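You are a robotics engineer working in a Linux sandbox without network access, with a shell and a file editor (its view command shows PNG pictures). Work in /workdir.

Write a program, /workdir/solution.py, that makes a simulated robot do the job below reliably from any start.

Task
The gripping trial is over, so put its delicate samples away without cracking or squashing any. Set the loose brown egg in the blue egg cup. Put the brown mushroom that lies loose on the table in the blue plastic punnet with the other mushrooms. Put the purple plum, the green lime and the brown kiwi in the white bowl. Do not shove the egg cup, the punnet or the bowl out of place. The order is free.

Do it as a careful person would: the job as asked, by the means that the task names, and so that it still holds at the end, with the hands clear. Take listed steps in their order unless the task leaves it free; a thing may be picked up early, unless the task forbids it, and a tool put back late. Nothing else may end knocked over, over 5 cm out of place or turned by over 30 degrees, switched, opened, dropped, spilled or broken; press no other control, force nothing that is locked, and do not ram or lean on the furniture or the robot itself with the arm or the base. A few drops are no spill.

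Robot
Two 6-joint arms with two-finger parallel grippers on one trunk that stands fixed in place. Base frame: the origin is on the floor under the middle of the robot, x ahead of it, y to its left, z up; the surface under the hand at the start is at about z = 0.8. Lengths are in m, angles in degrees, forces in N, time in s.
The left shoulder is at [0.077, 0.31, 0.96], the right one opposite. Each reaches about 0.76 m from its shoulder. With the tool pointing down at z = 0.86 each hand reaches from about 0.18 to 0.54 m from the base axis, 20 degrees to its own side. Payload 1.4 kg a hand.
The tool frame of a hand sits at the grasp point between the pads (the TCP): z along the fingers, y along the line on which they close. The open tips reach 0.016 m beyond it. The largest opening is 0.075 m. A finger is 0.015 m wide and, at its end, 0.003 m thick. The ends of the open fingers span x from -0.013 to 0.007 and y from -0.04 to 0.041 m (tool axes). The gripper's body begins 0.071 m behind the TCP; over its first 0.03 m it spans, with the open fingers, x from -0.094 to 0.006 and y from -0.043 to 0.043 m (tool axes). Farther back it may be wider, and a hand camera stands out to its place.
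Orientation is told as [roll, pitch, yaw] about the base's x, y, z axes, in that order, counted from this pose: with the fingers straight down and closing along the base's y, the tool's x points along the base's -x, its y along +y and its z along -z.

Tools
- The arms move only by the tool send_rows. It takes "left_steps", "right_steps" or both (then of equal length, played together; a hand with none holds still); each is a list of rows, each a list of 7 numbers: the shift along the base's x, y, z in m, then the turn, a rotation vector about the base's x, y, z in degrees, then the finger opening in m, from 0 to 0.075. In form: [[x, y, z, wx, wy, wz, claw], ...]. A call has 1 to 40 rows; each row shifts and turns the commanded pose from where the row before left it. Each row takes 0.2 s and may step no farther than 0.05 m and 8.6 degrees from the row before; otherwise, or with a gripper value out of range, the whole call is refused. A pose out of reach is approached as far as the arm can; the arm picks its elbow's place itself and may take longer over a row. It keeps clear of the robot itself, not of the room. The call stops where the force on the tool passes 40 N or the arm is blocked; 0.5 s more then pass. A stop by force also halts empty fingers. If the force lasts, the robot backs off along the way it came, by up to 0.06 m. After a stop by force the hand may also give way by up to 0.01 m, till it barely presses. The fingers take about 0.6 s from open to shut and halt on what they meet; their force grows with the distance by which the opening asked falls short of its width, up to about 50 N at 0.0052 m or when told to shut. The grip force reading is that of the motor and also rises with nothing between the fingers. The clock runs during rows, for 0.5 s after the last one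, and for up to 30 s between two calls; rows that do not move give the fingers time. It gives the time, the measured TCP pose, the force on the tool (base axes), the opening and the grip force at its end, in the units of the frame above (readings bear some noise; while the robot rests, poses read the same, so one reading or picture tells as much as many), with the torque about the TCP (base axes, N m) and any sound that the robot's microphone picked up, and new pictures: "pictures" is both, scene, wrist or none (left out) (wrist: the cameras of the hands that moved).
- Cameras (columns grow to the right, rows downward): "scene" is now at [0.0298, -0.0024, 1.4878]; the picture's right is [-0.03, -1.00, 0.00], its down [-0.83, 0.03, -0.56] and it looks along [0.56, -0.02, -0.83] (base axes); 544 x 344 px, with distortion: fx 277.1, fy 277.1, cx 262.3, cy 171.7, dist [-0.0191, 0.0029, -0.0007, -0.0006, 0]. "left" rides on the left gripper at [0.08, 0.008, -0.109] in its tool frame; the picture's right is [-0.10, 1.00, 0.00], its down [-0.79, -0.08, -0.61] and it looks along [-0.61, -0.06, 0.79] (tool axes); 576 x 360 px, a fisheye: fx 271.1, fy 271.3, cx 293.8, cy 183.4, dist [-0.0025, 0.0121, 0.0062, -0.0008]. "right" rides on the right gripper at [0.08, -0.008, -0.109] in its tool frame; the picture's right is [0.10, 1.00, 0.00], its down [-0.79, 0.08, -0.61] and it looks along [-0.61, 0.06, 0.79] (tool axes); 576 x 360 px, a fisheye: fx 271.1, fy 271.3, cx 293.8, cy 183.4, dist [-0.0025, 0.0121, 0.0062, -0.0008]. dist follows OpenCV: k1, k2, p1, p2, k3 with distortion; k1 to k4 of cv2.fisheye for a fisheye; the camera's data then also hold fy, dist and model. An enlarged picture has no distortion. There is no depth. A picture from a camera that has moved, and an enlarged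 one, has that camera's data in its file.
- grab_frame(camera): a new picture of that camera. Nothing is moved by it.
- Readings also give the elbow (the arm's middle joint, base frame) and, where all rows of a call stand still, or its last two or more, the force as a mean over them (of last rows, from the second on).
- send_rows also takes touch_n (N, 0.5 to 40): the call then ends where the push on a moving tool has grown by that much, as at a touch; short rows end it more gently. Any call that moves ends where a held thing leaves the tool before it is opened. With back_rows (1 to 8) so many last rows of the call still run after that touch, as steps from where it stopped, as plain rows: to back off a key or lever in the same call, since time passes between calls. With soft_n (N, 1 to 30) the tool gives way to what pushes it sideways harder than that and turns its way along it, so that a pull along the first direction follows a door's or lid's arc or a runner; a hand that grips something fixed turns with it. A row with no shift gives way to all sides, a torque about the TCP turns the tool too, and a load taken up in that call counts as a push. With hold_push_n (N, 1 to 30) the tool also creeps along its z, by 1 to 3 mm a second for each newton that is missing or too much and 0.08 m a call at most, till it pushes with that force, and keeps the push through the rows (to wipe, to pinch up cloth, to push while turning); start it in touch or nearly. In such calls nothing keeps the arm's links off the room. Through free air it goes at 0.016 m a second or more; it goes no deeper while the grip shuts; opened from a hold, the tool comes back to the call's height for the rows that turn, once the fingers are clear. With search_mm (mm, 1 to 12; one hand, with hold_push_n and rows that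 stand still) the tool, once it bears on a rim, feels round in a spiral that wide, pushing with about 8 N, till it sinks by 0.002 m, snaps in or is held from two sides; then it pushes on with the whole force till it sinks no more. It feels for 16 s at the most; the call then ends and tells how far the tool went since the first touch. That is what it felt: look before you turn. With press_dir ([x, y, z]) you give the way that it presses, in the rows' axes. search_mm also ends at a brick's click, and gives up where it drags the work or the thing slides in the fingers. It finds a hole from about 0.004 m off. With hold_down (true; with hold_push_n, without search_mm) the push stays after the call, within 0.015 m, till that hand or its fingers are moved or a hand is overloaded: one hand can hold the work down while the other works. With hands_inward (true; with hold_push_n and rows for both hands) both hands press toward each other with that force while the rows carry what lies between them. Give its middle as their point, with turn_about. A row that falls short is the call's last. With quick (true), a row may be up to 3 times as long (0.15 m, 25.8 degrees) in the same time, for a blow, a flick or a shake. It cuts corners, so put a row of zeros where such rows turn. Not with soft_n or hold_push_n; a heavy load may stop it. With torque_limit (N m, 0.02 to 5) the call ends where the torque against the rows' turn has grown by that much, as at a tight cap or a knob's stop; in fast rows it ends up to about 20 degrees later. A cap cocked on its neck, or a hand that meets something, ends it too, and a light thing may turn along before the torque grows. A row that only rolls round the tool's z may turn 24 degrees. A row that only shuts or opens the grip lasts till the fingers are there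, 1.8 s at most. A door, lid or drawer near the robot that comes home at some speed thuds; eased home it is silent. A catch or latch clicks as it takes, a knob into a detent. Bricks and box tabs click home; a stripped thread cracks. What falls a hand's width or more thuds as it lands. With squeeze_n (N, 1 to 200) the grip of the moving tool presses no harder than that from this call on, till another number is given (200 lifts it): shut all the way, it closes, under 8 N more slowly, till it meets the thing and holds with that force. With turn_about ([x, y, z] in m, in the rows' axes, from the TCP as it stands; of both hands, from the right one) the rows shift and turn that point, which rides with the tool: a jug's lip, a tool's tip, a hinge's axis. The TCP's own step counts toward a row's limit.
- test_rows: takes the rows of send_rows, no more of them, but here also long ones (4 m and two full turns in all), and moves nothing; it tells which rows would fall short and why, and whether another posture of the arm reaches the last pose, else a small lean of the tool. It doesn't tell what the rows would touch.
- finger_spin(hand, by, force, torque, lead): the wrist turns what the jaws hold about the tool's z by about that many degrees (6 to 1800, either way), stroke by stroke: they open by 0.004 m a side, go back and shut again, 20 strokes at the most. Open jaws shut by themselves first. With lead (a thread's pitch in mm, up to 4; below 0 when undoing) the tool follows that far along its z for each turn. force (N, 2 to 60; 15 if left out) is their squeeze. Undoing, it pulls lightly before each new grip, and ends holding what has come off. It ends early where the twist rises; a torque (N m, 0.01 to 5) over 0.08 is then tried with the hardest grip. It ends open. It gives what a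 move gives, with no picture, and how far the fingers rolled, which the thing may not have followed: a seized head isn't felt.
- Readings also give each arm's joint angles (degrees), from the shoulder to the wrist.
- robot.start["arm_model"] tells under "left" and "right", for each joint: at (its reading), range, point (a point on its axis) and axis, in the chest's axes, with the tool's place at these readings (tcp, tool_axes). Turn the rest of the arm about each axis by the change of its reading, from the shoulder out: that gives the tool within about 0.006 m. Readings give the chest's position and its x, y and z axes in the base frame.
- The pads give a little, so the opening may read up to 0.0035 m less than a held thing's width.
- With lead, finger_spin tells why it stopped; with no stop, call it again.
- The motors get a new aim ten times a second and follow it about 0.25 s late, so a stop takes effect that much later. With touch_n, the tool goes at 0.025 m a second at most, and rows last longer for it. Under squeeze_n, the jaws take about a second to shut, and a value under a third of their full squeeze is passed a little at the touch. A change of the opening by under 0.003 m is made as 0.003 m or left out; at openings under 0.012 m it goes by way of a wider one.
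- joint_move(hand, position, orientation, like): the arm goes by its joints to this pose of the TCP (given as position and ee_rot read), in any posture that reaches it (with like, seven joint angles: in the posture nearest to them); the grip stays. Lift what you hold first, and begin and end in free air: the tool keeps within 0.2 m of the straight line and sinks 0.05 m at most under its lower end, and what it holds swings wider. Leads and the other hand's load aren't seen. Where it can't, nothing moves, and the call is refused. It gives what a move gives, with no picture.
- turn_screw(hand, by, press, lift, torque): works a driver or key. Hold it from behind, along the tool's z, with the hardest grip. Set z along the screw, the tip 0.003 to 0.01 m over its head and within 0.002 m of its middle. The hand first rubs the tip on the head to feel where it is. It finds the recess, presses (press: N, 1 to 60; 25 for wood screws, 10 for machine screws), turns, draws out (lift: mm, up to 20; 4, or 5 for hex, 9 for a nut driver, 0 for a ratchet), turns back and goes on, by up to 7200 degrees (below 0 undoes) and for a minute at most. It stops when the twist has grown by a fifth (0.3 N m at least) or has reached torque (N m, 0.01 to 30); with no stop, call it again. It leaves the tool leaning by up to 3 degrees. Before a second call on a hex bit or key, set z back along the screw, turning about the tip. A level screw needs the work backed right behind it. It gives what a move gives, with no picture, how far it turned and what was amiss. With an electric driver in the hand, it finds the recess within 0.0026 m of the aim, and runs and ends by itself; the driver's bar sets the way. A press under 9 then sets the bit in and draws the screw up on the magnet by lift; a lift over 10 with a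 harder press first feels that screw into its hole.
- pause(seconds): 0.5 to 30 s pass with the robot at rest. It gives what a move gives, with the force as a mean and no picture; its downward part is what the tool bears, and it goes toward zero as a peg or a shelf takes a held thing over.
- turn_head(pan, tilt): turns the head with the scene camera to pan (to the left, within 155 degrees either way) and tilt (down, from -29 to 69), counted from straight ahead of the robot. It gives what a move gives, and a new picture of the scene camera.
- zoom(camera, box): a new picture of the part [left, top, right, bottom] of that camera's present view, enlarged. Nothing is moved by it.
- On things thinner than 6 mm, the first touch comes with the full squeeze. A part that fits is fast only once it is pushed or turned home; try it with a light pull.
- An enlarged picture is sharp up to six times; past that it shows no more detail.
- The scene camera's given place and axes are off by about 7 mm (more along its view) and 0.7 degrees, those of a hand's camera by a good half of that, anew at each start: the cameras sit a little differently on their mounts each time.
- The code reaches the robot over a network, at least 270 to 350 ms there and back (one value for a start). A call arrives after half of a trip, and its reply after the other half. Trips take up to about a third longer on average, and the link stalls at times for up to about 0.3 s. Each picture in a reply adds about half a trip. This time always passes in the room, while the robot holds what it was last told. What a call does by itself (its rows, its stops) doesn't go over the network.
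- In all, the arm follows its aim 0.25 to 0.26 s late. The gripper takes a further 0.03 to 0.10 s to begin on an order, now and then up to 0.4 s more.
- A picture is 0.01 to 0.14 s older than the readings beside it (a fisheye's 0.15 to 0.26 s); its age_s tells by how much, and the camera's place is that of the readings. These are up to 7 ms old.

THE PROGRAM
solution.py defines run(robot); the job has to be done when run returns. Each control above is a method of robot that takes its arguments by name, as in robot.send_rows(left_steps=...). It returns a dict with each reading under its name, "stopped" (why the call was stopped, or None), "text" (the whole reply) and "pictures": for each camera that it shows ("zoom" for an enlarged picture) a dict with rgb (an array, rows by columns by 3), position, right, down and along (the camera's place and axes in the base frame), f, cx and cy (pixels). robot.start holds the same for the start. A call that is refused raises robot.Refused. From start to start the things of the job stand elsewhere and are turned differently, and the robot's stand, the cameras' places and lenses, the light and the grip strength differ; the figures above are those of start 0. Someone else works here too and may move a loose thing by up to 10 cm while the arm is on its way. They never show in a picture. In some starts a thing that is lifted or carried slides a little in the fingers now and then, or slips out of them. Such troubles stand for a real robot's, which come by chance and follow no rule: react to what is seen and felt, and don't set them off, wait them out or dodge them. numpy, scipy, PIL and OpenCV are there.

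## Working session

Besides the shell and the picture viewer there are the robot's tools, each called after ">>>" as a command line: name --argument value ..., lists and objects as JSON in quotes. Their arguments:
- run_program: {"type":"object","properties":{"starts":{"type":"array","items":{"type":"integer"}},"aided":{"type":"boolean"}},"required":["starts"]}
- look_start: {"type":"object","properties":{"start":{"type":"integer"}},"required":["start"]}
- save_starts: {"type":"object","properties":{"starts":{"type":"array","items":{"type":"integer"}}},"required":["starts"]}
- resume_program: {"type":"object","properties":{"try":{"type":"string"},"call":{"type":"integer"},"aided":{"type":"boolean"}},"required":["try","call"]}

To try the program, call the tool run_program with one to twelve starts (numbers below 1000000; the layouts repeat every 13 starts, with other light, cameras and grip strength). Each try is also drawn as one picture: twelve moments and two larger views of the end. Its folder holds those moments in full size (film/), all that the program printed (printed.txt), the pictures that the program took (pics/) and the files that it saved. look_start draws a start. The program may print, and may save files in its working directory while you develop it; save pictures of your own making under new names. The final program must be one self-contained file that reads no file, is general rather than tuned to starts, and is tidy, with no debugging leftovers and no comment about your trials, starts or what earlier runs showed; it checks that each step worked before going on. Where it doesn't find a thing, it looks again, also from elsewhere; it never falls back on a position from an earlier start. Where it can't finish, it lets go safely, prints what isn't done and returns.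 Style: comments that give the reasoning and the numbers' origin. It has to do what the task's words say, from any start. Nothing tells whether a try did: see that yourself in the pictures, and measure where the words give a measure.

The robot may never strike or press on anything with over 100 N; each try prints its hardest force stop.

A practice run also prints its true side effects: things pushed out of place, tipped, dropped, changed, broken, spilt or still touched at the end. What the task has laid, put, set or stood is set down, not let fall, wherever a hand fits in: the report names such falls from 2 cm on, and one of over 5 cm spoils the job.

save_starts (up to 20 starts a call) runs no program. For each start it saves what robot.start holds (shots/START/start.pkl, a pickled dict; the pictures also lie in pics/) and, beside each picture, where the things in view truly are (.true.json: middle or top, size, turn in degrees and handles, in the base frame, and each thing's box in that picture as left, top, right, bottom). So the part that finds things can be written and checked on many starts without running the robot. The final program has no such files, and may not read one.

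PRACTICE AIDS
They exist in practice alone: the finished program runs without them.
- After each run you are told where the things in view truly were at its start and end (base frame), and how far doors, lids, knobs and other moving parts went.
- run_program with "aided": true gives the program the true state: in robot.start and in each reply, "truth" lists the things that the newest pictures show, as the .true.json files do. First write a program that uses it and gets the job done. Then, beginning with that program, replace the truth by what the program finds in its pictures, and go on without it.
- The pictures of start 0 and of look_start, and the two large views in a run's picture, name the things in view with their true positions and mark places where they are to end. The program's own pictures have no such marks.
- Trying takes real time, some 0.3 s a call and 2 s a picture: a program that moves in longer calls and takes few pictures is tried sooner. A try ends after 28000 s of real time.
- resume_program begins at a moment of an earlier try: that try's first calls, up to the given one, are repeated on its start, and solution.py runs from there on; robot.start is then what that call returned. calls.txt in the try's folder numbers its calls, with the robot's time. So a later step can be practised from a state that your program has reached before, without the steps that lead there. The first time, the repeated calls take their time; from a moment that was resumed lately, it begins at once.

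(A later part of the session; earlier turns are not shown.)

View /workdir/runs/038_start300/film.png

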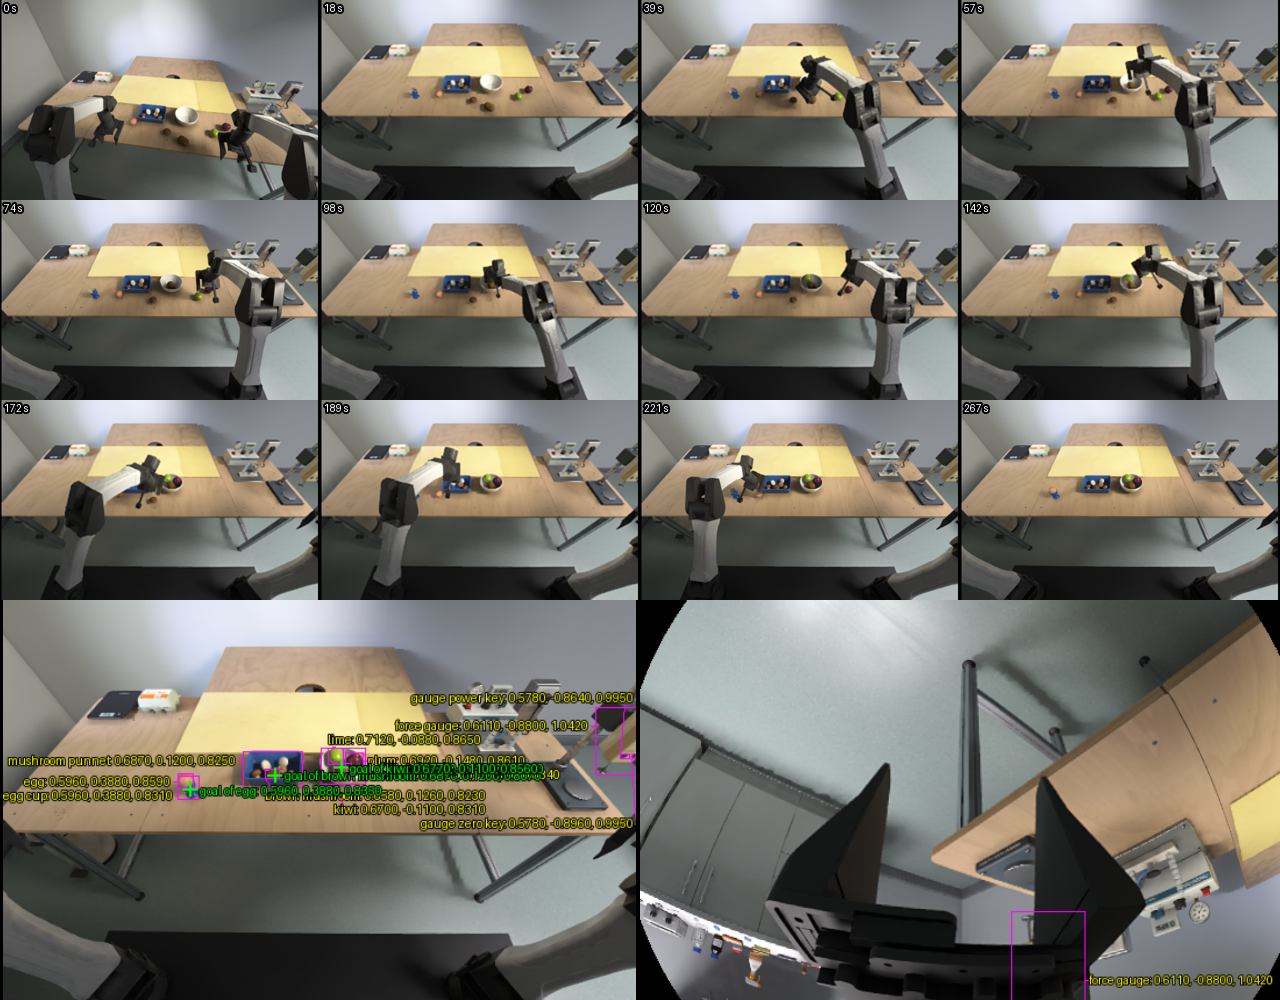

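```bash
cd /workdir; python -c "
from PIL import Image, ImageDraw
import glob
W,H=640,250
sheet=Image.new('RGB',(W*2,H*6))
for i,s in enumerate(range(300,312)):
    f=sorted(glob.glob(f'runs/038_start{s}/film/*.png'))[-1]
    im=Image.open(f).convert('RGB'); w,h=im.size
    c=im.crop((int(w*.14),int(h*.22),int(w*.86),int(h*.22+w*.72*H/W))).resize((W,H),Image.LANCZOS)
    ImageDraw.Draw(c).text((4,4),str(s),fill=(255,0,0))
    sheet.paste(c,((i%2)*W,(i//2)*H))
sheet.save('dev/ends038.png'); print(w,h)
"
```

```text
640 400
```

View /workdir/dev/ends038.png

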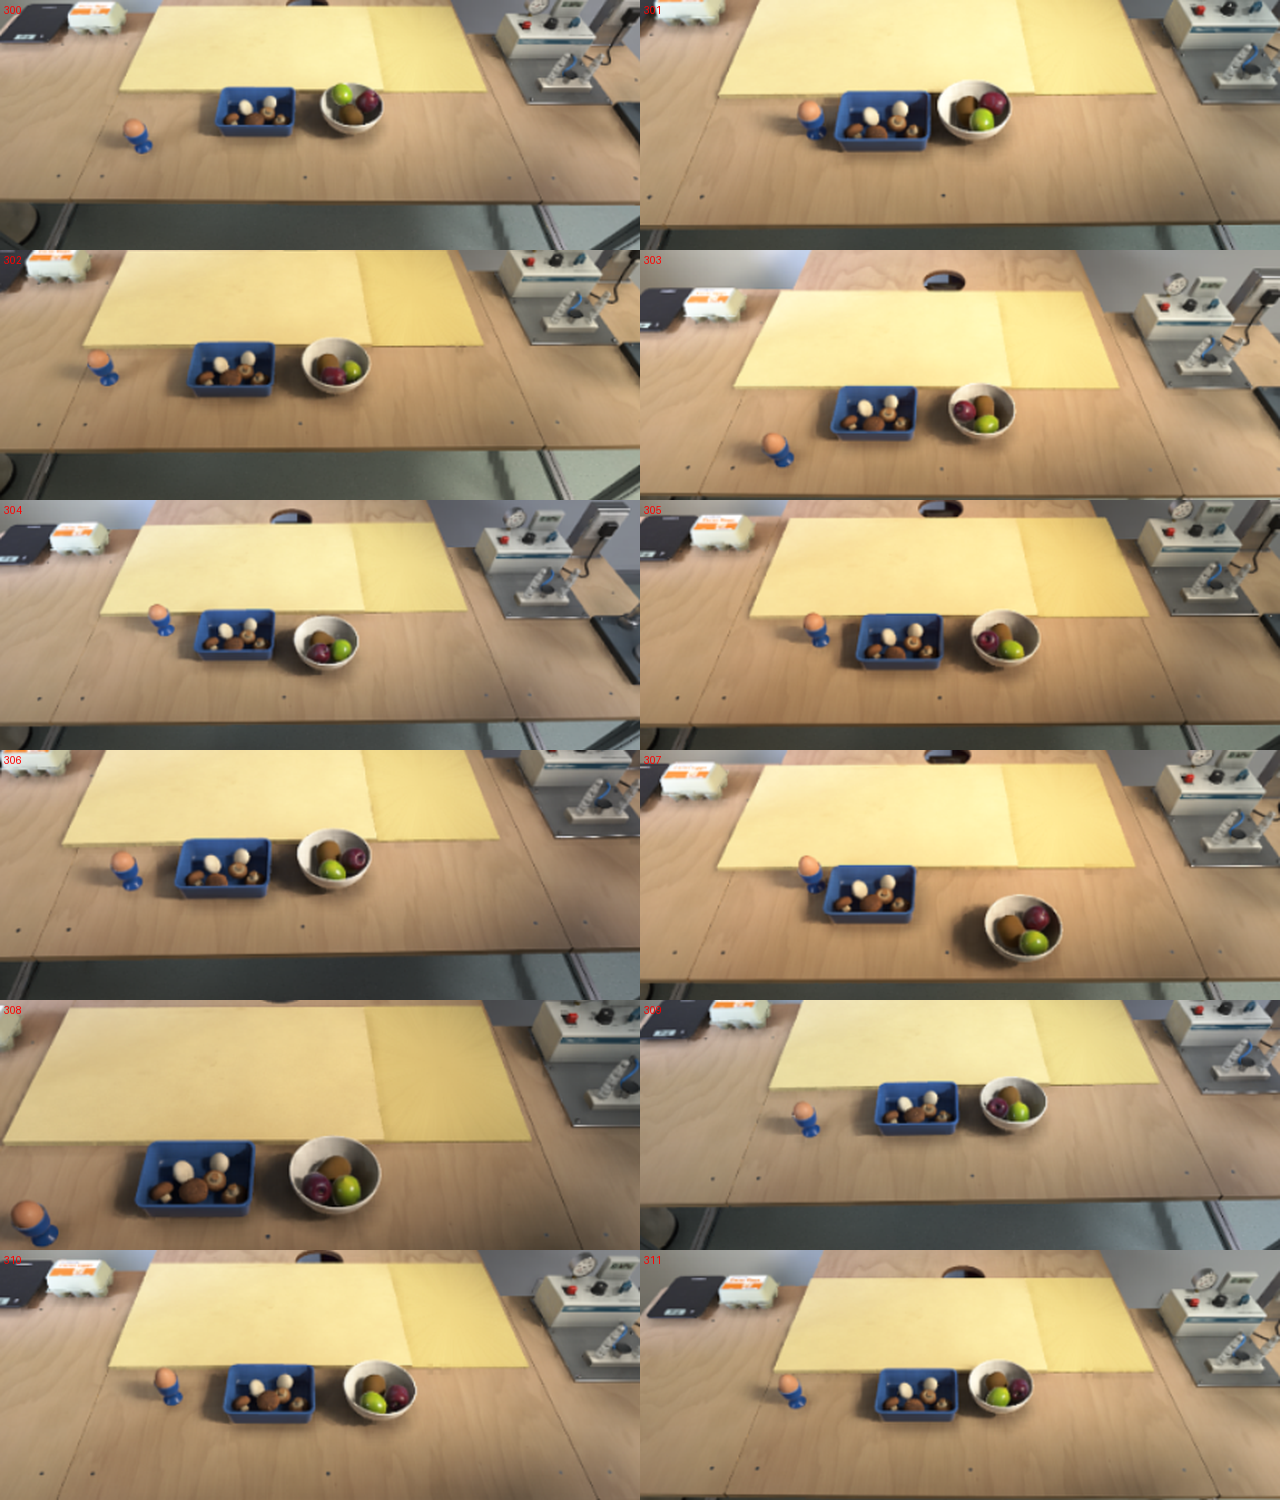

